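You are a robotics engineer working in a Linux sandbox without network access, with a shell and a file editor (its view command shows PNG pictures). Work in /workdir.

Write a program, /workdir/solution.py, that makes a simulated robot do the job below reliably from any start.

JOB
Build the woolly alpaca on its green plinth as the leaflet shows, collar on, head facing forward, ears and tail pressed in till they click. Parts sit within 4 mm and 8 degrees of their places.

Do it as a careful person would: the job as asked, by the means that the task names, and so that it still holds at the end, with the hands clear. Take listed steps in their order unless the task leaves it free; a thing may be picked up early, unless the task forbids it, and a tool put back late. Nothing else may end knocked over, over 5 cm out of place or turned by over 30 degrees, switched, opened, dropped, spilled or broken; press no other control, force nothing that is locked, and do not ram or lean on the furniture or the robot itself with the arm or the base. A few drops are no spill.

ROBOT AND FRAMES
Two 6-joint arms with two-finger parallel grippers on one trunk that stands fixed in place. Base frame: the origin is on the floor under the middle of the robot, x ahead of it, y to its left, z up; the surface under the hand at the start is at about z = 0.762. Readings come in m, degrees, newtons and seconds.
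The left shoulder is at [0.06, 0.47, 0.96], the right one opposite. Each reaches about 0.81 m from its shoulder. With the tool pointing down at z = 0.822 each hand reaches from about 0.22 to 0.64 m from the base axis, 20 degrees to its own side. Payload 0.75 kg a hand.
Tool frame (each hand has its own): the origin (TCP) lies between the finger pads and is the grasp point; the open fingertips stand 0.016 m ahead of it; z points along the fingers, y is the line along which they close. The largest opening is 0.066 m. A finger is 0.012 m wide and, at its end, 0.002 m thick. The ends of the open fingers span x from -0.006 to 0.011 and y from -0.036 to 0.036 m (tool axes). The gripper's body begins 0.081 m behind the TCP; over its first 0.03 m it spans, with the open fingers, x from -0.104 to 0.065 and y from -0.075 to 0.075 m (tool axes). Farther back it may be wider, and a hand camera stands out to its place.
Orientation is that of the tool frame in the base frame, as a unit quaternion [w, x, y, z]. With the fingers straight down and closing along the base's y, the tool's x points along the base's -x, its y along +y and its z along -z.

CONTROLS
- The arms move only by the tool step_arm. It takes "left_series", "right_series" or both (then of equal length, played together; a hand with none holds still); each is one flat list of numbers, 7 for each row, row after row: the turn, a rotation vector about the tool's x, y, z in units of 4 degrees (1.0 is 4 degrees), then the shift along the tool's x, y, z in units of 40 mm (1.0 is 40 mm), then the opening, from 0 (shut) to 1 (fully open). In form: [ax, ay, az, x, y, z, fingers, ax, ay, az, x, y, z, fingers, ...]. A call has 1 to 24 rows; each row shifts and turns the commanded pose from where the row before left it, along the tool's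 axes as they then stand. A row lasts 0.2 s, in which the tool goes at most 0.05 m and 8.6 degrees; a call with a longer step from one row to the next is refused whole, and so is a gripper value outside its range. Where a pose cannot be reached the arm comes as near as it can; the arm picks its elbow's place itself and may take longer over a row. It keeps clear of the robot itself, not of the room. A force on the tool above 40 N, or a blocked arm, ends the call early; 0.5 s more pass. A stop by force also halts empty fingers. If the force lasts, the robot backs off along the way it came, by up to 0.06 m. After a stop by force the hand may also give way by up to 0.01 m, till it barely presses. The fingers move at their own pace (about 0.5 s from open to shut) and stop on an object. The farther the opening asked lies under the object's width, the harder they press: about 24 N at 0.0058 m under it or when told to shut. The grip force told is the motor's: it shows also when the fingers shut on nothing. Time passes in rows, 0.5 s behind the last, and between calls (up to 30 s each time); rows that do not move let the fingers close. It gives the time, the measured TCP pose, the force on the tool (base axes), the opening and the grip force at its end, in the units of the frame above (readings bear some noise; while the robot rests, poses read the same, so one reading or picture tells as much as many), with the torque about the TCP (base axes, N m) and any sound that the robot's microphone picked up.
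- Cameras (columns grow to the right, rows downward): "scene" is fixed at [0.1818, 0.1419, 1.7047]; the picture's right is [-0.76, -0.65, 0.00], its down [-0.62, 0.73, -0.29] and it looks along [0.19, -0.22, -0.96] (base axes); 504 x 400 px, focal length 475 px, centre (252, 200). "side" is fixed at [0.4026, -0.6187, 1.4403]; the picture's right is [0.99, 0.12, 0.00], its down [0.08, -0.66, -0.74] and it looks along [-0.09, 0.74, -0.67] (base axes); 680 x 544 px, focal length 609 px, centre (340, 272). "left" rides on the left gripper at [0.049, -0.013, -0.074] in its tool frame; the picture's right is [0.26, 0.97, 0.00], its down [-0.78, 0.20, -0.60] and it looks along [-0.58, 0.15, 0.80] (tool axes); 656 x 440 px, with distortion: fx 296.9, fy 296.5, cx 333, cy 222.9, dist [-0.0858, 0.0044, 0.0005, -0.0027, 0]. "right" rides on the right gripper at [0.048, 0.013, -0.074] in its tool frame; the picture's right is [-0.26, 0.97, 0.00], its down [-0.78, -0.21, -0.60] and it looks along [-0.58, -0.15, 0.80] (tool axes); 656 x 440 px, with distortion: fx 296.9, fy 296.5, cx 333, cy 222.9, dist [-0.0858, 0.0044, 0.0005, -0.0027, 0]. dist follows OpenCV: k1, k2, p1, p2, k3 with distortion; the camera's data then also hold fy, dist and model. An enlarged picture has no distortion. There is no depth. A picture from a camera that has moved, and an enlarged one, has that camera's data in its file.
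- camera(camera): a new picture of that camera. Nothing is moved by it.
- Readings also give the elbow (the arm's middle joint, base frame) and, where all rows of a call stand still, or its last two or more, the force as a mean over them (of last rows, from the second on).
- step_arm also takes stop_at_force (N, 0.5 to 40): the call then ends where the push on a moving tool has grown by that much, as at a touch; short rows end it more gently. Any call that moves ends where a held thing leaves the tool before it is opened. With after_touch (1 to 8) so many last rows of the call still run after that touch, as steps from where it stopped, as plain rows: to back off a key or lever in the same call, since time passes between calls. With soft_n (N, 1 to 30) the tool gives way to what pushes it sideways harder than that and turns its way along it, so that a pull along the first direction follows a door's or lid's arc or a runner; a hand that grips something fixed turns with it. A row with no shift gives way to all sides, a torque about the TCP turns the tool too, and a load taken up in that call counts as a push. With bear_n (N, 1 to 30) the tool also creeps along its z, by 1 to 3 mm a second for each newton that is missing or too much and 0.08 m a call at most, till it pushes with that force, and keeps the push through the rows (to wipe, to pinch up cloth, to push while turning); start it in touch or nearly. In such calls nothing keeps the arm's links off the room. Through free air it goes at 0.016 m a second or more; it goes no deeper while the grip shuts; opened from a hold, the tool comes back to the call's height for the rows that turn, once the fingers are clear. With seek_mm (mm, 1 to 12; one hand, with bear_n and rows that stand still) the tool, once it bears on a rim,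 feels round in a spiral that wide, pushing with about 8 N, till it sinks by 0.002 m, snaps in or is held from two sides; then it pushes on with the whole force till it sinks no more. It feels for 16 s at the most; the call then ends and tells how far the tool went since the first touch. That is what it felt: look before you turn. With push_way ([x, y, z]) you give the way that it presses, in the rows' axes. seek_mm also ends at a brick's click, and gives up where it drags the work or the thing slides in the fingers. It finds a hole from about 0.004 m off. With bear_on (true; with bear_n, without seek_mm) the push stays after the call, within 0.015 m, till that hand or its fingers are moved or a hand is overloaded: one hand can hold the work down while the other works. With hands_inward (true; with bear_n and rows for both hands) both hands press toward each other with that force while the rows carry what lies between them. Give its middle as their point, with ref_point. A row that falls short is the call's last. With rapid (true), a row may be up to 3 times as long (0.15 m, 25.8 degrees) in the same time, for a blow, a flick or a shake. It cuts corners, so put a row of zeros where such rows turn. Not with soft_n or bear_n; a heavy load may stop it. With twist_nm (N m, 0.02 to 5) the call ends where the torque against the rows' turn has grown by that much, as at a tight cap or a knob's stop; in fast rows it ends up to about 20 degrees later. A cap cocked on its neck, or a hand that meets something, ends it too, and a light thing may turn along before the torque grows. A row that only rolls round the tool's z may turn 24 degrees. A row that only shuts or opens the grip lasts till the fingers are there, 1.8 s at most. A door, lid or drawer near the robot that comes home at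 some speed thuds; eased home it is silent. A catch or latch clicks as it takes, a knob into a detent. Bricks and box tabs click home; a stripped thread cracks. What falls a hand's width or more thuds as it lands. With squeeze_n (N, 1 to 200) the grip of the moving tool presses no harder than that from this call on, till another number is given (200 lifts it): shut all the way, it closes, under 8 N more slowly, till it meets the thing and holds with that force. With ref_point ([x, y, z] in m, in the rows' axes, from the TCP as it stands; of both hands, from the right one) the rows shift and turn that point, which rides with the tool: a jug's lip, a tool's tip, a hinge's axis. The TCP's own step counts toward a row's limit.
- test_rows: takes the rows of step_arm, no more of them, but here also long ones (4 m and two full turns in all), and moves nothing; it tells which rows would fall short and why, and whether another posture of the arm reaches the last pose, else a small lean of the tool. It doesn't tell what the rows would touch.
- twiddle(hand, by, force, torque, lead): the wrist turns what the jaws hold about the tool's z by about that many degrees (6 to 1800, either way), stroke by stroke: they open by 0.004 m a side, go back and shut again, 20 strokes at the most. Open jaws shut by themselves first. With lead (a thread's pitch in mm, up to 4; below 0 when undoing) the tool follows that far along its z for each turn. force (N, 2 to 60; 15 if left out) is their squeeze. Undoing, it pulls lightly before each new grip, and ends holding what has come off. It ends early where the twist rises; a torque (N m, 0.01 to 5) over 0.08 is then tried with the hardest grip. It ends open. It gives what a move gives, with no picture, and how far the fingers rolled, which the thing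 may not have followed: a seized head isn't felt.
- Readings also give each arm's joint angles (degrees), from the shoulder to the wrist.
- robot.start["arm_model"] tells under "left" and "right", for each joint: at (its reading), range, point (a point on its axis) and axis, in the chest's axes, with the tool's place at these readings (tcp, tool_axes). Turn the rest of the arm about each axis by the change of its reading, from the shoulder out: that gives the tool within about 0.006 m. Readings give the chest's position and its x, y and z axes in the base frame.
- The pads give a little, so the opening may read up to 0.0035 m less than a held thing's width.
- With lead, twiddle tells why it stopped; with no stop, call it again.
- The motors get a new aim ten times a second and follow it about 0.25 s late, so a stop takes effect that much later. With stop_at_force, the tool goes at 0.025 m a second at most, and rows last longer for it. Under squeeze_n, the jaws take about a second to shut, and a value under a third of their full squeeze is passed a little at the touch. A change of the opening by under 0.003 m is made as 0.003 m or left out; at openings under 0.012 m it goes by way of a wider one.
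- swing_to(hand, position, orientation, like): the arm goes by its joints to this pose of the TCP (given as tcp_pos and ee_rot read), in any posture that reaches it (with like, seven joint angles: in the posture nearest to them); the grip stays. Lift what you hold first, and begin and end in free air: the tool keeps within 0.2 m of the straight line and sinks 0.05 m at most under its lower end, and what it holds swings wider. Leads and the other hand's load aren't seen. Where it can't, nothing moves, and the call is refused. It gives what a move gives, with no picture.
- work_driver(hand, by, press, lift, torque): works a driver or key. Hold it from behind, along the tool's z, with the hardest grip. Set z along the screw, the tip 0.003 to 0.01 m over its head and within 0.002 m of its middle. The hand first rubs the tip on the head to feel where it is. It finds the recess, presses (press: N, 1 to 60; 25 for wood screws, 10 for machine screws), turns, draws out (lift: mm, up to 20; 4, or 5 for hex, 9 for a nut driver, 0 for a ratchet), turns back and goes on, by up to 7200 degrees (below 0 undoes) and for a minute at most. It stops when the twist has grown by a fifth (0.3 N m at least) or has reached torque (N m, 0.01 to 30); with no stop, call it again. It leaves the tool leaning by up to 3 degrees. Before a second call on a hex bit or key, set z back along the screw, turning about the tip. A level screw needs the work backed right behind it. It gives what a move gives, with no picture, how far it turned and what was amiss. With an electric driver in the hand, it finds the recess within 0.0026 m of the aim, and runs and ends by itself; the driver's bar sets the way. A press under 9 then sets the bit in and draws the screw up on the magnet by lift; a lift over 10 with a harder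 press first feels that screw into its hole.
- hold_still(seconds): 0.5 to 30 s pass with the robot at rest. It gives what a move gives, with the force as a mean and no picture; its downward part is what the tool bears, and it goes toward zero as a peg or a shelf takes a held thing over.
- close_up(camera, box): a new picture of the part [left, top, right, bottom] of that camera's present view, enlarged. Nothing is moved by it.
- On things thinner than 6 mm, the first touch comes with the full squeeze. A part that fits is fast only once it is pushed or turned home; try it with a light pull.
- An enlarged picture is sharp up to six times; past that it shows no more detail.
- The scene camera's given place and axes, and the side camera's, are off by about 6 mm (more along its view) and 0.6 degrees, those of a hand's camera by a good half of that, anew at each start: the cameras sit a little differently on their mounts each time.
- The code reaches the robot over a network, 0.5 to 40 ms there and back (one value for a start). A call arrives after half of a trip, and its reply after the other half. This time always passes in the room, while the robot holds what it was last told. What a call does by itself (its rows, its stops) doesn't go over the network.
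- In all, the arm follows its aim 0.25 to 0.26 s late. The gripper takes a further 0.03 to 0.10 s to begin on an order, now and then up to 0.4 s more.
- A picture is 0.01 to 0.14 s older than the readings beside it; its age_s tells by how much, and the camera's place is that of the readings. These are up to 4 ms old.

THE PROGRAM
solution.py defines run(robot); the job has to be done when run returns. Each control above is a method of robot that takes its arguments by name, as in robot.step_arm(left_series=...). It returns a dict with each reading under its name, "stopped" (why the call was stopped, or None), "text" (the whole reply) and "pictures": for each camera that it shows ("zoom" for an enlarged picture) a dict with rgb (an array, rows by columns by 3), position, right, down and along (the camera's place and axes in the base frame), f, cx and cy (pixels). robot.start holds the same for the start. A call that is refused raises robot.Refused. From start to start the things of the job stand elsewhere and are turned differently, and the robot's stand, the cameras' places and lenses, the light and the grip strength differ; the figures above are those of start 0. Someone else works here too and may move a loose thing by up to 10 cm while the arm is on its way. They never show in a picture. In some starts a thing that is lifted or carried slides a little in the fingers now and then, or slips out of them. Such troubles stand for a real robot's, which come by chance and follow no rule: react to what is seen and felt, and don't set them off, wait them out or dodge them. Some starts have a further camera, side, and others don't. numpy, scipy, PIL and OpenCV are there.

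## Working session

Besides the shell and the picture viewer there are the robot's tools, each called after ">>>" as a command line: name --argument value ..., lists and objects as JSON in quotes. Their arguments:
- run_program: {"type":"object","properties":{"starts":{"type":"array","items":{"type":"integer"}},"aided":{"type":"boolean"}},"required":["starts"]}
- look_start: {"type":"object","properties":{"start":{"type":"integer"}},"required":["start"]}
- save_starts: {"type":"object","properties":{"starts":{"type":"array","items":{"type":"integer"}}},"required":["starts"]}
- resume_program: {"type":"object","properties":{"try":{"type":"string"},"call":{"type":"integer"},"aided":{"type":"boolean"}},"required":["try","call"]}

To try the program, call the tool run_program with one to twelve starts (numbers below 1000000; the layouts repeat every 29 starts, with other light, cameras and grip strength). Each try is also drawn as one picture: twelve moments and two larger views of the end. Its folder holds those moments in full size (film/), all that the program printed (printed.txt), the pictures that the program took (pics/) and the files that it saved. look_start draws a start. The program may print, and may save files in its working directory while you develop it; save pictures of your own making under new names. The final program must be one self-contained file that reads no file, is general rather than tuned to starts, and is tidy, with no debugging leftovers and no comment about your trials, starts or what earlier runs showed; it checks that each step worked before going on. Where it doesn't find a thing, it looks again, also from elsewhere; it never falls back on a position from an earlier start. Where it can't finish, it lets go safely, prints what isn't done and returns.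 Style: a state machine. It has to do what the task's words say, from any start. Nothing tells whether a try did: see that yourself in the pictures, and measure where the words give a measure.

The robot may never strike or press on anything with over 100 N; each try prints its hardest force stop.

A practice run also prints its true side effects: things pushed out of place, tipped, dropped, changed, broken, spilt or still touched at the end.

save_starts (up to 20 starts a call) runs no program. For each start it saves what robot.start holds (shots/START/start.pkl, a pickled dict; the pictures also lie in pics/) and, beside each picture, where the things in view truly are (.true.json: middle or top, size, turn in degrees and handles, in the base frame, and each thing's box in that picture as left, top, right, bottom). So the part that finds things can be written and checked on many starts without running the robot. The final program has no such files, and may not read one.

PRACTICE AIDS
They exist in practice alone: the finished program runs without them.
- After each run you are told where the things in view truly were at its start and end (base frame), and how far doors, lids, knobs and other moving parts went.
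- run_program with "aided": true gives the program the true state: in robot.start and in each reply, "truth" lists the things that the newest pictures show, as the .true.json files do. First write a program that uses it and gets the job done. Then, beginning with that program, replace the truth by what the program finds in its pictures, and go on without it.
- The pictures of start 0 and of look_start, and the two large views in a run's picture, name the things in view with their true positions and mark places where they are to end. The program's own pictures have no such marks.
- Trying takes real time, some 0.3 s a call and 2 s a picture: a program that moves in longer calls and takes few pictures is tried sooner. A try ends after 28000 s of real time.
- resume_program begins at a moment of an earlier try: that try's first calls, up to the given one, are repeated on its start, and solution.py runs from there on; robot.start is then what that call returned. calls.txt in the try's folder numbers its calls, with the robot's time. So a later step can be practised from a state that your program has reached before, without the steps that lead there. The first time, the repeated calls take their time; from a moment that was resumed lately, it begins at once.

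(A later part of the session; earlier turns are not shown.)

```bash
cd /workdir && cat src/e_plan.py src/g_senses.py
```

```text
# ----------------------------------------------------------------------------------------------
# Planning: grasps, ways through the air, and places to watch from
# ----------------------------------------------------------------------------------------------

STAND = Frame("stand", shape=Shape().boxes((700, 90, 188, -620, 620), (838, 90, 188, -620, 620)))
ROOM = 0.03
TIP_CORNERS = np.array([(x, y, 16.0) for x in (-1.5, 8.7) for y in (-1, 1)]) * MM
TILTS = np.arange(-105, 106, 7.5) * DEG

Grasp = namedtuple("Grasp", "arm hold opening angles hover")
Setting = namedtuple("Setting", "seat turn opening angles hover")
Seat = namedtuple("Seat", "kind base local")


@lru_cache(maxsize=64)
def hand_points(palm, opening):
    """Points on a hand (tool frame), and the room that each wants around it."""
    parts = [(palm.cloud(15), 7 * MM)]
    for side, (tip, root) in FINGER_SHAPES.items():
        offset = np.array([0, side * opening / 2, 0])
        parts += [(tip.cloud(4.5) + offset, 0.0), (root.cloud(10) + offset, 2.5 * MM)]
    return np.vstack([p for p, _ in parts]), np.concatenate([np.full(len(p), room) for p, room in parts])


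def clearance(arm, angles, opening, solids, load=None, table=True):
    """The room left around the arm at these readings; load is points of a held part in the tool frame."""
    points, wanted = hand_points(arm.tool.shape, round(opening, 3))
    if load is not None:
        points, wanted = np.vstack([points, load]), np.concatenate([wanted, np.zeros(len(load))])
    _, fore, tool, _ = arm.linkage.links(angles + arm.linkage.errors)
    forearm = apply(arm.shoulder.local @ fore, FOREARM_SHAPE.cloud(35))
    points = np.vstack([apply(arm.shoulder.local @ tool @ arm.tool.local, points), forearm])
    wanted = np.concatenate([wanted, np.full(len(forearm), 10 * MM)])
    height = points[:, 2] - TABLE_Z - wanted
    if not table:
        height = height[wanted > 0]
    return min((solids.distances(points, ROOM + 10 * MM) - wanted).min(), height.min(), ROOM)


def posture_cost(angles):
    """Grows toward the stretched arm, the straight wrist and the far-rolled forearm."""
    _, _, elbow, roll, pitch, spin = np.abs(angles) / DEG
    if elbow < 23 or pitch < 9 or spin > 168:
        return math.inf
    return (max(50 - elbow, 0) / 20) ** 2 + (max(28 - pitch, 0) / 13) ** 2 + (roll / 75) ** 2 + 0.3 * (spin / 180) ** 2


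def best_posture(arm, T):
    return min(((posture_cost(q), q) for q in arm.postures(T)), key=lambda pair: pair[0], default=(math.inf, None))


def crowding(room):
    return math.inf if room < 0.6 * MM else 3 * max(1 - room / (7 * MM), 0) ** 2


def way_up(arm, T, angles, opening, solids, least, load=None):
    """The least room on the way straight up from T, and the readings where the hand is well clear."""
    room, hover = ROOM, None
    for rise in np.arange(0, least + 0.065, 0.011):
        angles = arm.posture_near(shifted(T, rise * UP), angles)
        if angles is None or angles[2] < 17 * DEG:
            break
        here = clearance(arm, angles, opening, solids, load if rise >= least else None, table=rise > 0)
        room = min(room, here)
        if room < 0.6 * MM:
            break
        if rise >= least:
            hover = angles
            if here > 14 * MM:
                break
    return (room, hover) if hover is not None else (0.0, None)


def hold_pose(part, handling, spin, tilt):
    """The tool's pose in the part's frame, the fingertips kept off the table; None if they don't get deep enough."""
    R = rot_z(spin) @ rot_y(-tilt) @ DOWN
    turned = part.world[:3, :3] @ R
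    corners = TIP_CORNERS * (1, (handling.width / 2 + 5), 1) - FINGERTIP
    grip_height = apply(part.world, np.array(handling.grip) * MM)[2] - TABLE_Z
    spare = grip_height + (corners @ turned[2]).min() - 1.0 * MM
    depth = min(handling.depth * MM, spare / max(-turned[2, 2], 0.05))
    if depth < 2.5 * MM or turned[2, 2] > 0.1:
        return None
    return pose(R, np.array(handling.grip) * MM - R @ (FINGERTIP - (0.12 * depth, 0, depth)))


def spins_of(part, handling):
    """The sides that the fingers can come from; for a lying round part, those that keep them about level."""
    upward = part.world[2, :3]
    if handling.spins > 4 and abs(upward[2]) < 0.8:
        level = heading(upward)
        return [(level + side + lean * DEG, (lean / 12) ** 2) for side in (0, math.pi) for lean in (0, 10, -10, 20, -20)]
    return [(k * 2 * math.pi / handling.spins, 0.0) for k in range(handling.spins)]


def openings_for(handling, gaps):
    return [min((handling.width + 2 * gap) * MM, FULL_OPENING) for gap in gaps]


class Planner:
    """Weighs the ways to take one part and set it into a seat, among things that stand still."""

    def __init__(self, part, things, handling=None):
        self.part, self.handling = part, handling or HANDLING[part.name]
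        self.around = Solids([t for t in things if t is not part])
        self.all = Solids(things + [part] * (part not in things))

    def try_grasp(self, arm, hold, angles):
        best, T = (math.inf, None), self.part.world @ hold
        for opening, gap in zip(openings_for(self.handling, (11, 7, 4.5, 2.5)), (11, 7, 4.5, 2.5)):
            floor = crowding(gap * MM) + 0.02 * (11 - gap)
            if floor >= best[0]:
                break
            room, hover = way_up(arm, T, angles, opening, self.all, 0.03)
            cost = max(crowding(room), floor)
            if cost < best[0]:
                best = cost, Grasp(arm, hold, opening, angles, hover)
        return best

    def try_setting(self, arm, hold, seat, turn, angles):
        best, T = (math.inf, None), seat.base.world @ seat.local @ pose(rot_z(turn)) @ hold
        load = apply(inverse(hold), self.part.shape.cloud(6))
        for opening, gap in zip(openings_for(self.handling, (5, 2.5)), (5, 2.5)):
            room, hover = way_up(arm, T, angles, opening, self.around, (self.handling.travel + 8) * MM, load)
            cost = crowding(room) + 0.15 * (5 - gap)
            if cost < best[0]:
                best = cost, Setting(seat, turn, opening, angles, hover)
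            if room > 5 * MM:
                break
        return best

    def turns(self, arm, hold, seats):
        """The reachable ways to have the part in a seat, with their postures' costs."""
        found = []
        for seat in seats:
            place = seat.base.world @ seat.local
            for turn in np.arange(self.handling.turns) * 2 * math.pi / self.handling.turns:
                cost, angles = best_posture(arm, place @ pose(rot_z(turn)) @ hold)
                if cost < 8:
                    found.append((cost, seat, turn, angles))
        return sorted(found, key=lambda option: option[0])

    def setting(self, arm, hold, seats, limit=math.inf):
        """The cost and the best setting of the part held so."""
        best = limit, None
        for cost, seat, turn, angles in self.turns(arm, hold, seats):
            if cost >= best[0]:
                break
            extra, setting = self.try_setting(arm, hold, seat, turn, angles)
            if cost + extra < best[0]:
                best = cost + extra, setting
        return best

    def holds(self, arms):
        """The reachable holds, cheapest first."""
        found = []
        for spin, lean_cost in spins_of(self.part, self.handling):
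            for tilt in TILTS:
                hold = hold_pose(self.part, self.handling, spin, tilt)
                if hold is None:
                    continue
                wish = ((abs(tilt) / DEG - self.handling.tilt) / 30) ** 2 + min(max(-tilt / (20 * DEG), 0), 1.5)
                for arm in arms:
                    cost, angles = best_posture(arm, self.part.world @ hold)
                    if cost < 8:
                        found.append((0.6 * cost + wish + lean_cost, arm, tilt, hold, angles))
        return sorted(found, key=lambda option: option[0])

    def plan(self, arms, seats, limit=14.0):
        """The cost, grasp and setting of the best way; the last two are None if there is none."""
        best, hopeless = (limit, None, None), {}
        for cost, arm, tilt, hold, angles in self.holds(arms):
            if cost >= best[0]:
                break
            alike = (arm, tilt) if self.handling.turns > 4 else None
            if alike and cost + hopeless.get(alike, 0) >= best[0]:
                continue
            options = self.turns(arm, hold, seats)
            hopeless[alike] = options[0][0] if options else math.inf
            if cost + hopeless[alike] >= best[0]:
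                continue
            extra, grasp = self.try_grasp(arm, hold, angles)
            if cost + extra + hopeless[alike] >= best[0]:
                continue
            hopeless[alike], setting = self.setting(arm, hold, seats, best[0] - cost - extra)
            if setting:
                best = cost + extra + hopeless[alike], grasp, setting
        return best


def way_room(arm, path, solids, load):
    """By how much the path has more room than it should: 2 cm, or less where it nears a tight end."""
    dense = np.vstack([np.linspace(a, b, 2 + int(np.abs((b - a) * (1, 1, 1, 0.4, 0.5, 0.25)).max() / (2.5 * DEG)))
                       for a, b in zip(path, path[1:])])
    places = np.array([arm.pose_at(q)[:3, 3] for q in dense])
    gone = np.concatenate([[0], np.cumsum(np.linalg.norm(np.diff(places, axis=0), axis=1))])
    first, last = (clearance(arm, q, arm.width, solids, load) for q in (path[0], path[-1]))
    wanted = np.minimum(np.minimum(first + 0.12 * gone, last + 0.12 * (gone[-1] - gone)) - 2.5 * MM, 0.02)
    worst = ROOM
    for angles, need in zip(dense, wanted):
        worst = min(worst, clearance(arm, angles, arm.width, solids, load) - need)
        if worst < -0.025:
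            break
    return worst


def find_way(arm, goal, solids, load=None):
    """A path of readings to the goal, over things if need be, and its spare room."""
    start, middle = arm.angles, (arm.angles + goal) / 2
    paths = [[goal]]
    for shoulder, elbow, waist in ((-5, 2, 0), (-11, 7, 0), (-18, 15, 0), (-16, 4, 0), (-28, 26, 0), (-28, 12, 0),
                                   (-30, 30, -15), (-42, 38, -8), (-50, 36, -20)):
        lift = np.radians([waist, shoulder, elbow, 0, 0, 0])
        vias = ([middle], [0.8 * start + 0.2 * goal], [0.2 * start + 0.8 * goal], [start, goal])
        paths += [[np.clip(q + lift, LOWEST + 0.1, HIGHEST - 0.1) for q in via] + [goal] for via in vias]
    best = None, -math.inf
    for path in paths:
        room = way_room(arm, [start] + path, solids, load)
        if room > best[1]:
            best = path, room
        if room >= 0:
            break
    return best


def viewing_pose(arm, target, bearing, elevation, distance, roll=0.0):
    """The tool's pose that has the target in the clear part of its camera's picture, seen along the bearing."""
    sight = rot_z(bearing) @ rot_y(elevation) @ np.array([1.0, 0, 0])
    frame = rot_z(bearing) @ rot_y(elevation - math.pi / 2) @ DOWN @ rot_z(roll)
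    mount = arm.camera.local
    R = frame @ rot_between(mount[:3, :3] @ unit((0, -0.36, 1)), UP)
    return pose(R, target - distance * sight - R @ mount[:3, 3])


# ----------------------------------------------------------------------------------------------
# The workplace: what stands where, how to look at it, and how to get about in it
# ----------------------------------------------------------------------------------------------

PARKED = np.radians([-11.7, -40.7, 120.0, 0.0, 100.2, -11.7])
FOUND = 0.5


def middle(thing):
    return apply(thing.world, np.mean([piece.centre for piece in thing.shape.pieces], axis=0))


def zoom_box(lens, size, camera, points, most):
    """The part of a camera's picture that holds the points, enlarged at most so many times."""
    pixels, depth = project(lens, camera.world, points)
    size = np.array(size, float)
    pixels = np.clip(pixels[depth > 0.02], 0, size) if (depth > 0.02).any() else np.array([(0, 0), size])
    low, high = pixels.min(0), pixels.max(0)
    half = size / 2 * np.clip(((high - low) / size).max(), 1 / most, 0.999)
    centre = np.clip((low + high) / 2, half + 0.01, size - half - 0.01)
    return [float(v) for v in (*(centre - half), *(centre + half))]


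def ball(centre, radius):
    return centre + radius * np.vstack([np.eye(3), -np.eye(3)])


class Workplace:
    """The things on the table and the two arms, as far as the pictures have shown them."""

    def __init__(self, robot):
        self.robot, self.belief = robot, Belief()
        self.arms = [Arm(robot, hand, self.belief) for hand in HANDS]
        picture = robot.start["pictures"]["scene"]
        self.lens, self.size = {k: v for k, v in picture.items() if k != "rgb"}, picture["rgb"].shape[1::-1]
        self.overhead = Frame("scene", camera_pose(picture))
        self.belief.restart(self.overhead, spread(8, 0.7))
        self.things, self.random = [], np.random.default_rng(0)

    def named(self, name):
        return [t for t in self.things if t.name == name]

    def other(self, arm):
        return self.arms[arm is self.arms[0]]

    def blockers(self):
        return self.things + [limb for arm in self.arms for limb in arm.limbs]

    def obstacles(self, arm):
        return Solids([t for t in self.things if t is not arm.held] + self.other(arm).limbs + [STAND])

    def snap(self, arm, points, most=4.0):
        """A picture of the points from the arm's camera."""
        box = zoom_box(arm.lens, arm.size, arm.camera, points, most)
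        picture = self.robot.close_up(camera=arm.hand, box=box)["pictures"]["zoom"]
        arm.read_picture(picture)
        return Shot(picture, arm.camera)

    def snap_overhead(self, points, most=4.0):
        box = zoom_box(self.lens, self.size, self.overhead, points, most)
        return Shot(self.robot.close_up(camera="scene", box=box)["pictures"]["zoom"], self.overhead)

    def retry_fit(self, shots, thing, tries):
        """Fits one thing afresh from guesses all over its uncertainty, and leaves it at the best."""
        fit = Fit(self.belief, shots, [thing], self.blockers(), [thing])
        best = -1.0, fit.change
        for k in range(tries):
            fit.jump(self.random.multivariate_normal(np.zeros(6), fit.prior * (k > 0), method="eigh"))
            if k % 2 == 0:
                fit.lock_on(40)
            score = fit.run(5).agreement() - 0.004 * fit.strain()
            best = max(best, (score, fit.change), key=lambda pair: pair[0])
            if score > 0.8:
                break
        fit.jump(best[1])

    def study(self, shots, targets=()):
        """Corrects the belief by the shots. Gives, for each thing in view, how well it matched."""
        blockers, scores = self.blockers(), {}
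        things = [t for t in self.things if len(t.shape.edges)
                  and any(s.shows(apply(t.world, t.shape.cloud(20))).any() for s in shots)]
        for _ in range(3):
            if not things:
                break
            fit = Fit(self.belief, shots, things, blockers).run()
            scores.update({t: fit.agreement(t) for t in things if fit.seen(t) >= 12})
            if any(t in things and scores.get(t, 1) < 0.68 for t in targets):
                fit.undo()
                for target in targets:
                    if target in things and scores.get(target, 1) < 0.68:
                        self.retry_fit(shots, target, 8)
                fit.resume().run(2.0)
                scores.update({t: fit.agreement(t) for t in things if fit.seen(t) >= 12})
            wrong = [t for t in things if scores.get(t, 1) < FOUND - 0.08]
            if not wrong:
                fit.keep()
                break
            fit.undo()
            things = [t for t in things if t not in wrong]
        return scores

    def travel(self, arm, goal):
        """Takes the arm through free air to the readings; tells whether it got there."""
        load = None if arm.held is None else apply(arm.held.local, arm.held.shape.cloud(8))
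        path, room = find_way(arm, goal, self.obstacles(arm), load)
        if room < -0.012:
            return False
        return not arm.follow(path)["stopped"]

    def park(self):
        for arm in sorted(self.arms, key=lambda a: -a.tool.world[2, 3]):
            if norm(arm.angles - PARKED) > 8 * DEG:
                self.travel(arm, PARKED)

    def calibrate(self, arm):
        """Looks at the kit from several postures, which shows how the arm and its camera truly sit."""
        kit = [t for t in self.things if t.name in ("plinth", "body", "leg rack", "parts rack", "head")]
        centre = np.mean([middle(t) for t in kit], axis=0)
        bearing = heading(centre - arm.origin)
        for swing, elevation, roll, distance in ((0, 62, 0, 0.34), (12, 72, 65, 0.30), (-25, 42, 20, 0.29),
                                                 (10, 50, -30, 0.27), (-10, 76, -85, 0.29), (0, 70, -10, 0.26)):
            T = viewing_pose(arm, centre, bearing + swing * DEG, elevation * DEG, distance, roll * DEG)
            angles = min(arm.postures(T), key=lambda q: abs(q[3]), default=None)
            if angles is None or clearance(arm, angles, arm.width, self.obstacles(arm)) < ROOM - MM:
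                continue
            self.travel(arm, angles)
            picture = self.robot.camera(camera=arm.hand)["pictures"][arm.hand]
            arm.read_picture(picture)
            shots = [Shot(picture, arm.camera)]
            fit = Fit(self.belief, shots, [t for t in self.things if t.name in SHAPES], self.blockers())
            fit.sample()
            doubt = np.mean([fit.doubt(match) for match in fit.matches] or [0])
            if doubt > 3 and fit.lock_on(min(3 * doubt, 50)).run(6).agreement() > FOUND:
                fit.keep()
            else:
                fit.undo()
                self.study(shots)
```

```bash
cd /workdir && cat dev/tools.py dev/exp1.py dev/truth.py build.py
```

```text
import pickle,time,os,copyreg,json
np.set_printoptions(precision=2,suppress=True,linewidth=200)
U=np.repeat([MM,DEG],3)
exec(open('/workdir/dev/truth.py').read())
USUAL={'stopped','text','clock','pictures','truth','taken','chest position','chest axes'}
class Log:
    def __init__(s,robot): s.r=robot;s.start=robot.start;s.Refused=robot.Refused;s.n=0;s.L=[];s.f=open('trace.txt','w');s.clock=0;s.truth={}
    def __getattr__(s,n):
        def f(**k):
            r=getattr(s.r,n)(**k);s.n+=1;s.clock=r.get('clock',s.clock)
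            for p in r.get('pictures',{}).values(): p['call']=s.n
            s.L.append((n,k,{a:b for a,b in r.items() if a not in('pictures','text')}))
            odd={a:b for a,b in r.items() if a not in USUAL and not a.startswith(('left','right'))}
            if odd or r.get('stopped'): note('REPLY',odd,r.get('stopped'))
            for t in r.get('truth',[]): s.truth[t['name'],tuple(t['centre'])]=t
            return r
        return f
LOG=None
def note(*a):
    print('[%d %.0fs]'%(LOG.n,LOG.clock),*[('%.2f'%x if isinstance(x,float) else x) for x in a],file=LOG.f,flush=True)
def draw(shot,things,blockers):
    im=shot.rgb[:,:,::-1].copy();S=Solids(blockers)
    for t in things:
        if not len(t.shape.edges): continue
        s=edge_samples(shot,t,S,6,300)
        if not len(s.points): continue
        for a,c in zip(shot.project(apply(t.world,s.points))[0],s.cues): cv2.circle(im,tuple(int(x*16) for x in a),12,[(255,255,0),(255,0,255),(0,255,255)][c],-1,cv2.LINE_AA,4)
    return im
def snapshot(w,shots,targets):
    frames=list(dict.fromkeys([f for t in w.blockers()+list(w.belief.slots) for f in t.chain()]));ix={f:i for i,f in enumerate(frames)}
    return dict(frames=[(f.name,ix.get(f.parent),f.local,getattr(f,'reading',None),getattr(f,'errors',None),w.belief.slots.get(f)) for f in frames],cov=w.belief.covariance.astype(np.float64).copy(),
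      shots=[(s.lens,ix[s.camera]) for s in shots],targets=[ix[t] for t in targets],things=[ix[t] for t in w.things],limbs=[[ix[l] for l in a.limbs] for a in w.arms])
_study=Workplace.study
def study(self,shots,targets=()):
    os.makedirs('ov',exist_ok=True);pickle.dump(snapshot(self,shots,targets),open('ov/%03d.pkl'%shots[0].lens['call'],'wb'))
    before={t:t.world for t in targets};t0=time.process_time();sc=_study(self,shots,targets)
    note('study',[s.lens['call'] for s in shots],' '.join('%s%s=%.2f'%('*'*(t in targets),t.name,v) for t,v in sc.items() if t in targets or v<.65),*[twist_between(before[t],t.world)/U for t in targets],'%.2fs'%(time.process_time()-t0))
    for s in shots: cv2.imwrite('ov/%03d.jpg'%s.lens['call'],draw(s,self.things,self.blockers()),[1,90])
    return sc
Workplace.study=study
_settle=Arm.settle
def settle(self,goal,point,tolerance,*a,**k):
    n=LOG.n;m=self.miss(goal,point);r=_settle(self,goal,point,tolerance,*a,**k);note('settle',r,LOG.n-n,m/MM,'->',self.miss(goal,point)/MM,twist_between(self.tool.world,goal)[3:]/DEG);return r
Arm.settle=settle
_travel=Workplace.travel
def travel(self,arm,goal):
    t=time.process_time();r=_travel(self,arm,goal);note('travel',arm.hand,r,np.degrees(goal).round(),'err',np.degrees(arm.angles-goal).round(1),'%.1fs'%(time.process_time()-t));return r
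Workplace.travel=travel
def truth_survey(self):
    self.park();LOG.truth={}
    shots=[self.snap_overhead(np.array([(x+a,y+b,.77) for a in(-.1,.1) for b in(-.11,.11)]),3.5) for x in (.31,.51) for y in (0,-.2,.2)]
    self.things=from_truth(list(LOG.truth.values()))
    for t in self.things:
        if t.name!='clutter': self.belief.restart(t,spread((1.5,1.5,.1),(.1,.1,1.5)) if t.name not in('leg','ear','tail') else spread((1.5,1.5,.5),(1,1,1)) if t.name=='leg' else spread((2,2,1),4))
    big=[t for t in self.things if t.name in ZZ];Fit(self.belief,shots,big,self.things).lock_on(50).run(4).keep()
    for t in self.things:
        if t.name in('ear','tail'):
            c=apply(t.world,(0,0,.01 if t.name=='ear' else .008));best=[]
            for k in range(12):
                R=rot_z(k*math.pi/6)@t.world[:3,:3];T=pose(R,c-R@(0,0,.01 if t.name=='ear' else .008));self.belief.restart(t,spread((2,2,1),(5,5,12)));old=t.local;t.local=T
                f=Fit(self.belief,shots,[t],self.things,[t]).run(4);best.append((f.agreement(),t.local));t.local=old
            t.local=max(best,key=lambda x:x[0])[1];self.belief.restart(t,spread((2,2,1),(4,4,6)))
    self.study(shots)
def wrap_run(go):
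    def run(robot):
        global LOG
        LOG=Log(robot);t=time.time()
        try: go(LOG)
        finally: pickle.dump(LOG.L,open('log.pkl','wb'));note('wall',time.time()-t,'cpu',time.process_time())
    return run
def seats_on(kind,base,holes): return [Seat(kind,base,pose(p=np.array(h)*MM)) for h in holes]
def choose_post(w,arm,keys,points):
    eye=w.other(arm);focus=points.mean(0);bearing=heading(focus-eye.origin);saved=arm.angles;S=[]
    for q in keys: arm.take_angles(q);S.append(Solids(w.things+arm.limbs+[STAND]))
    own=arm.camera.world[:3,3];arm.take_angles(saved);best=(math.inf,PARKED)
    for sw in (0,20,-20,40,-40,60,-60):
      for el in (15,28,42):
        for d in (.22,.28):
            T=viewing_pose(eye,focus,bearing+sw*DEG,el*DEG,d);c,q=best_posture(eye,T)
            if c>6: continue
            C=(T@eye.camera.local)[:3,3];c=.3*c+3*S[-1].hide(points,C).mean()+abs(math.cos(heading(focus-C)-heading(focus-own)))+(d-.22)*5+abs(el-28)/60+.3*norm(q-eye.angles)
            if c<best[0] and min(clearance(eye,q,eye.width,s) for s in S)>.025: best=c,q
    note('post',best[0]);return best[1]
def place(w,part,seats):
    H=HANDLING[part.name];things=w.things+[STAND];c,g,st=Planner(part,things).plan(w.arms,seats)
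    if g is None: note('no plan',part.name);return None
    arm=g.arm;eye=w.other(arm);note('=====',part.name,arm.hand,c,'tilt',math.copysign(math.acos(-g.hold[2,2])/DEG,-g.hold[2,0]),'open',g.opening/MM)
    seat=lambda: st.seat.base.world@st.seat.local@pose(rot_z(st.turn))
    mouth=apply(seat(),np.array(H.entry)*MM+UP*H.travel*MM)
    keys=ball(mouth+UP*.008,.005) if part.name!='body' else np.array([apply(l.world,(0,0,.068)) for l in w.named('leg')])
    post=choose_post(w,arm,[g.hover,g.angles,st.angles,st.hover],keys);w.travel(eye,post)
    arm.opening=g.opening;w.travel(arm,g.hover);grip=np.array(H.grip)*MM
    w.belief.loosen(part,spread((1,1,.2),(.3,.3,1.5)));w.study([w.snap(arm,ball(apply(part.world,grip),.06))],[part])
    goal=part.world@g.hold
    arm.settle(shifted(goal,UP*.012),FINGERTIP,2*MM,.015);w.study([w.snap(arm,ball(apply(part.world,grip),.04))],[part])
    goal=part.world@g.hold;arm.settle(goal,FINGERTIP,1*MM,.007)
    arm.grip(0);note('width',arm.width/MM);arm.grip(0);note('width',arm.width/MM)
    part.hang_on(arm.tool);arm.held=part;c=apply(part.local,grip);part.local=shifted(part.local,(0,-c[1],0));w.belief.restart(part,spread((1.5,.4,1.5),(2,4,2),part.local[:3,:3]@grip))
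    pts=lambda: np.vstack([ball(apply(part.world,p),.012) for p in part.shape.cloud(20)])
    T=arm.tool.world
    for k in (1,2,3): arm.settle(shifted(T,UP*.006*k),FINGERTIP,2*MM,tries=1);note('lift',twist_between(T,arm.tool.world)/U,arm.force)
    arm.line(UP*.03);w.study([w.snap(arm,pts())],[part]);note('width',arm.width/MM)
    c,s2=Planner(part,things).setting(arm,inverse(part.local),[st.seat]);note('replan',c,s2 and s2.turn-st.turn);st=s2 or st
    w.travel(arm,st.hover);entry=lambda: apply(part.local,np.array(H.entry)*MM)
    aim=lambda h: seat()@pose(p=(0,0,h*MM))@inverse(part.local);where=lambda: twist_between(np.eye(4),inverse(seat())@part.world@pose(p=np.array(H.entry)*MM))/U-[*H.entry,0,0,0]
    def look():
        P=np.vstack([pts(),ball(apply(seat(),np.array(H.entry)*MM+UP*H.travel*MM),.03)]);w.study([w.snap(arm,P),w.snap(eye,P,6)],[part]);note('where',where())
    w.belief.loosen(part,spread((1,.1,1),(.5,2,.5),part.local[:3,:3]@grip));look()
    arm.settle(aim(H.travel+5),entry(),1*MM,.012);look();arm.settle(aim(H.travel+2),entry(),.6*MM)
    stall=0;h=where()[2];press=part.name in('ear','tail')
    for k in range(40):
        stride=2.5 if h>H.travel-4 or press else 4 if h<20 else 10
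        r=arm.nudge(arm.posture_near(aim(max(h-stride,-2)),arm.angles));n=where();note('sink',n,'F',arm.force,'lag',np.degrees(arm.angles-arm.command))
        stall=stall+1 if h-n[2]<.25*stride else 0;h=n[2]
        if r['stopped'] or stall>=(9 if press else 4) or (h<.5 and not press) or 'click' in r['text']: break
    w.belief.loosen(part,spread((1,.3,1),3,part.local[:3,:3]@grip));w.belief.loosen(w.named('plinth')[0],spread((1,1,.01),(.01,.01,.5)));look()
    if press: arm.send([arm.angles-(LAG_RISING+LAG_FALLING)/2])
    arm.grip(st.opening);arm.held=None;part.hang_on(st.seat.base);part.local=st.seat.local@pose(rot_z(st.turn));w.belief.restart(part,spread((.5,.5,3),2))
    arm.line(UP*.015,.015);arm.follow([st.hover],.03);arm.line(UP*.02)
    w.study([w.snap(arm,pts()),w.snap(eye,pts(),6)],[part]);note('RESULT',part.name,where());return st.seat
def go(robot):
    w=Workplace(robot);truth_survey(w)
    for arm in w.arms: w.calibrate(arm);w.travel(arm,PARKED);note('cal',np.degrees(arm.linkage.errors),twist_between(arm.mount,arm.camera.local)/U)
    pl=w.named('plinth')[0];S=seats_on('leg',pl,LEG_HOLES);S.sort(key=lambda x:-norm((pl.world@x.local)[:3,3]-w.arms[0].origin))
    for seat,leg in zip(S,sorted(w.named('leg'),key=lambda t:norm(t.world[:3,3]-w.arms[0].origin))): place(w,leg,[seat])
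    body,head=w.named('body')[0],w.named('head')[0]
    if not place(w,body,seats_on('body',pl,[(0,0,77)])): return
    place(w,w.named('tail')[0],seats_on('tail',body,[TAIL_HOLE]))
    if not place(w,w.named('neck')[0],seats_on('neck',body,[NECK_HOLE])): return
    place(w,w.named('collar')[0],seats_on('collar',body,[NECK_HOLE]))
    if not place(w,head,seats_on('head',body,[(40,0,100)])): return
    S=seats_on('ear',head,EAR_HOLES);S.sort(key=lambda x:-norm((head.world@x.local)[:3,3]-w.arms[1].origin))
    for seat,ear in zip(S,w.named('ear')): place(w,ear,[seat])
    w.park()
run=wrap_run(go)
NM={'alpaca plinth':('plinth',(0,0,11)),'parts rack':('parts rack',(0,0,12)),'leg rack':('leg rack',(0,0,12)),'alpaca leg':('leg',(0,0,25)),'alpaca body':('body',(0,0,22)),'alpaca neck':('neck',(0,0,27)),'alpaca head':('head',(10,0,16)),'beaded collar':('collar',(0,0,5.5)),'alpaca ear':('ear',(0,0,10)),'pompom tail':('tail',(0,0,8))}
ZZ={'plinth':0,'parts rack':0,'leg rack':0,'leg':24,'body':2.3,'neck':14,'head':0,'collar':0}
def from_truth(T):
    out=[]
    for t in T:
        R=rot_z(t['yaw']*DEG)
        if t['name'] in NM:
            n,c=NM[t['name']]
            if n not in ZZ: R=R@rot_y(t['tilt']*DEG)
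            p=np.array(t['centre'])-R@np.array(c)*MM
            if n in ZZ: p[2]=TABLE_Z+ZZ[n]*MM
            out.append(Frame(n,pose(R,p),None,SHAPES[n]))
        elif 'leaflet' in t['name']:
            R=rot_z((t['yaw']+90)*DEG);p=np.array(t['centre'])-R[:,0]*.0965;p[2]=TABLE_Z
            out.append(Frame('leaflet',pose(R,p),None,SHAPES['leaflet']))
        elif t['name']=='folder' and t['centre'][2]>.805:
            out.append(Frame('clutter',pose(R,t['centre']),None,Shape().boxes((-48,-170,170,-135,135),(5,-170,170,-135,135))))
    return out
import glob,sys
src=''.join(open(f).read() for f in sorted(glob.glob('/workdir/src/*.py')))
open('/workdir/dev/lib.py','w').write(src)
if len(sys.argv)>1 and sys.argv[1]=='final': open('/workdir/solution.py','w').write(src)
elif len(sys.argv)>1: open('/workdir/solution.py','w').write(src+'\n\n'+''.join(open(f'/workdir/dev/{n}.py').read() for n in sys.argv[1:]))
```

>>> run_program --starts '[4,19]' --aided true

```text
start 4: the program ran to its end; ended at 595 s after 700 calls; force stops 0; side effects: none; picture: runs/012_start4/film.png
truly, at the start (base frame, m): alpaca plinth middle [0.422, 0.017, 0.773], turned 76.0 degrees; alpaca leg middle [0.363, 0.185, 0.811], turned -89.0 degrees; alpaca leg middle [0.417, 0.186, 0.811], turned -89.0 degrees; alpaca leg middle [0.364, 0.137, 0.811], turned -89.0 degrees; alpaca leg middle [0.418, 0.138, 0.811], turned -89.0 degrees; alpaca body middle [0.275, 0.139, 0.786], turned 105.0 degrees; alpaca neck middle [0.381, -0.103, 0.803], turned -170.0 degrees; beaded collar middle [0.532, -0.059, 0.767], turned -83.0 degrees; alpaca head middle [0.299, 0.005, 0.778], turned -88.0 degrees; alpaca ear middle [0.496, 0.14, 0.768], turned -161.0 degrees; alpaca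 ear middle [0.27, -0.214, 0.768], turned 90.0 degrees; pompom tail middle [0.291, -0.101, 0.771], turned -149.0 degrees; parts rack middle [0.415, -0.2, 0.774], turned -90.0 degrees; leg rack middle [0.391, 0.162, 0.774], turned -89.0 degrees; woolly alpaca leaflet middle [0.686, -0.013, 0.895], turned -92.0 degrees; folder middle [0.345, 0.479, 0.81], turned -88.0 degrees
truly, at the end (base frame, m): alpaca plinth middle [0.422, 0.017, 0.773], turned 76.0 degrees; alpaca leg middle [0.425, -0.025, 0.809], turned 16.0 degrees; alpaca leg middle [0.445, 0.052, 0.809], turned 19.0 degrees; alpaca leg middle [0.4, -0.019, 0.809], turned -175.0 degrees; alpaca leg middle [0.42, 0.059, 0.809], turned -94.0 degrees; alpaca body middle [0.423, 0.017, 0.86], turned 76.0 degrees; alpaca neck middle [0.433, 0.056, 0.91], turned 75.0 degrees; beaded collar middle [0.432, 0.056, 0.887], turned -59.0 degrees; alpaca head middle [0.436, 0.068, 0.954], turned 75.0 degrees; alpaca ear middle [0.441, 0.051, 0.98], turned 116.0 degrees; alpaca ear middle [0.425, 0.072, 0.976], turned 98.0 degrees; pompom tail middle [0.485, -0.057, 0.772], turned -122.0 degrees; folder middle [0.345, 0.479, 0.81], turned -88.0 degrees; folder middle [0.345, 0.483, 0.8], turned -93.0 degrees; folder middle [0.345, 0.501, 0.79], turned -85.0 degrees; folder middle [0.345, 0.495, 0.766], turned -87.0 degrees

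start 19: the program ran to its end; ended at 521 s after 620 calls; force stops 0; side effects: none; picture: runs/012_start19/film.png
truly, at the start (base frame, m): alpaca plinth middle [0.456, 0.014, 0.773], turned 78.0 degrees; alpaca leg middle [0.364, 0.208, 0.811], turned -67.0 degrees; alpaca leg middle [0.413, 0.229, 0.811], turned -67.0 degrees; alpaca leg middle [0.382, 0.164, 0.811], turned -67.0 degrees; alpaca leg middle [0.432, 0.185, 0.811], turned -67.0 degrees; alpaca body middle [0.299, 0.055, 0.786], turned -169.0 degrees; alpaca neck middle [0.247, -0.026, 0.803], turned -88.0 degrees; beaded collar middle [0.294, -0.202, 0.767], turned -53.0 degrees; alpaca head middle [0.312, -0.12, 0.778], turned -79.0 degrees; alpaca ear middle [0.489, -0.138, 0.768], turned 74.0 degrees; alpaca ear middle [0.503, -0.188, 0.768], turned -83.0 degrees; pompom tail middle [0.528, -0.237, 0.771], turned -14.0 degrees; parts rack middle [0.415, -0.2, 0.774], turned -90.0 degrees; leg rack middle [0.398, 0.196, 0.774], turned -67.0 degrees; woolly alpaca leaflet middle [0.681, -0.026, 0.895], turned -84.0 degrees; folder middle [0.345, 0.479, 0.81], turned -88.0 degrees
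truly, at the end (base frame, m): alpaca plinth middle [0.456, 0.012, 0.773], turned 77.0 degrees; alpaca leg middle [0.46, -0.03, 0.809], turned 134.0 degrees; alpaca leg middle [0.435, -0.024, 0.809], turned 153.0 degrees; alpaca leg middle [0.478, 0.049, 0.809], turned -91.0 degrees; alpaca leg middle [0.452, 0.054, 0.809], turned -77.0 degrees; alpaca body middle [0.456, 0.012, 0.86], turned -102.0 degrees; alpaca neck middle [0.448, -0.027, 0.91], turned 167.0 degrees; beaded collar middle [0.448, -0.027, 0.887], turned -165.0 degrees; alpaca head middle [0.445, -0.038, 0.954], turned -103.0 degrees; alpaca ear middle [0.489, -0.138, 0.768], turned 74.0 degrees; alpaca ear middle [0.299, -0.158, 0.768], turned 124.0 degrees; pompom tail middle [0.466, 0.057, 0.891], turned -118.0 degrees; folder middle [0.345, 0.479, 0.81], turned -88.0 degrees; folder middle [0.345, 0.483, 0.8], turned -93.0 degrees; folder middle [0.345, 0.501, 0.79], turned -85.0 degrees; folder middle [0.345, 0.491, 0.778], turned -92.0 degrees
```

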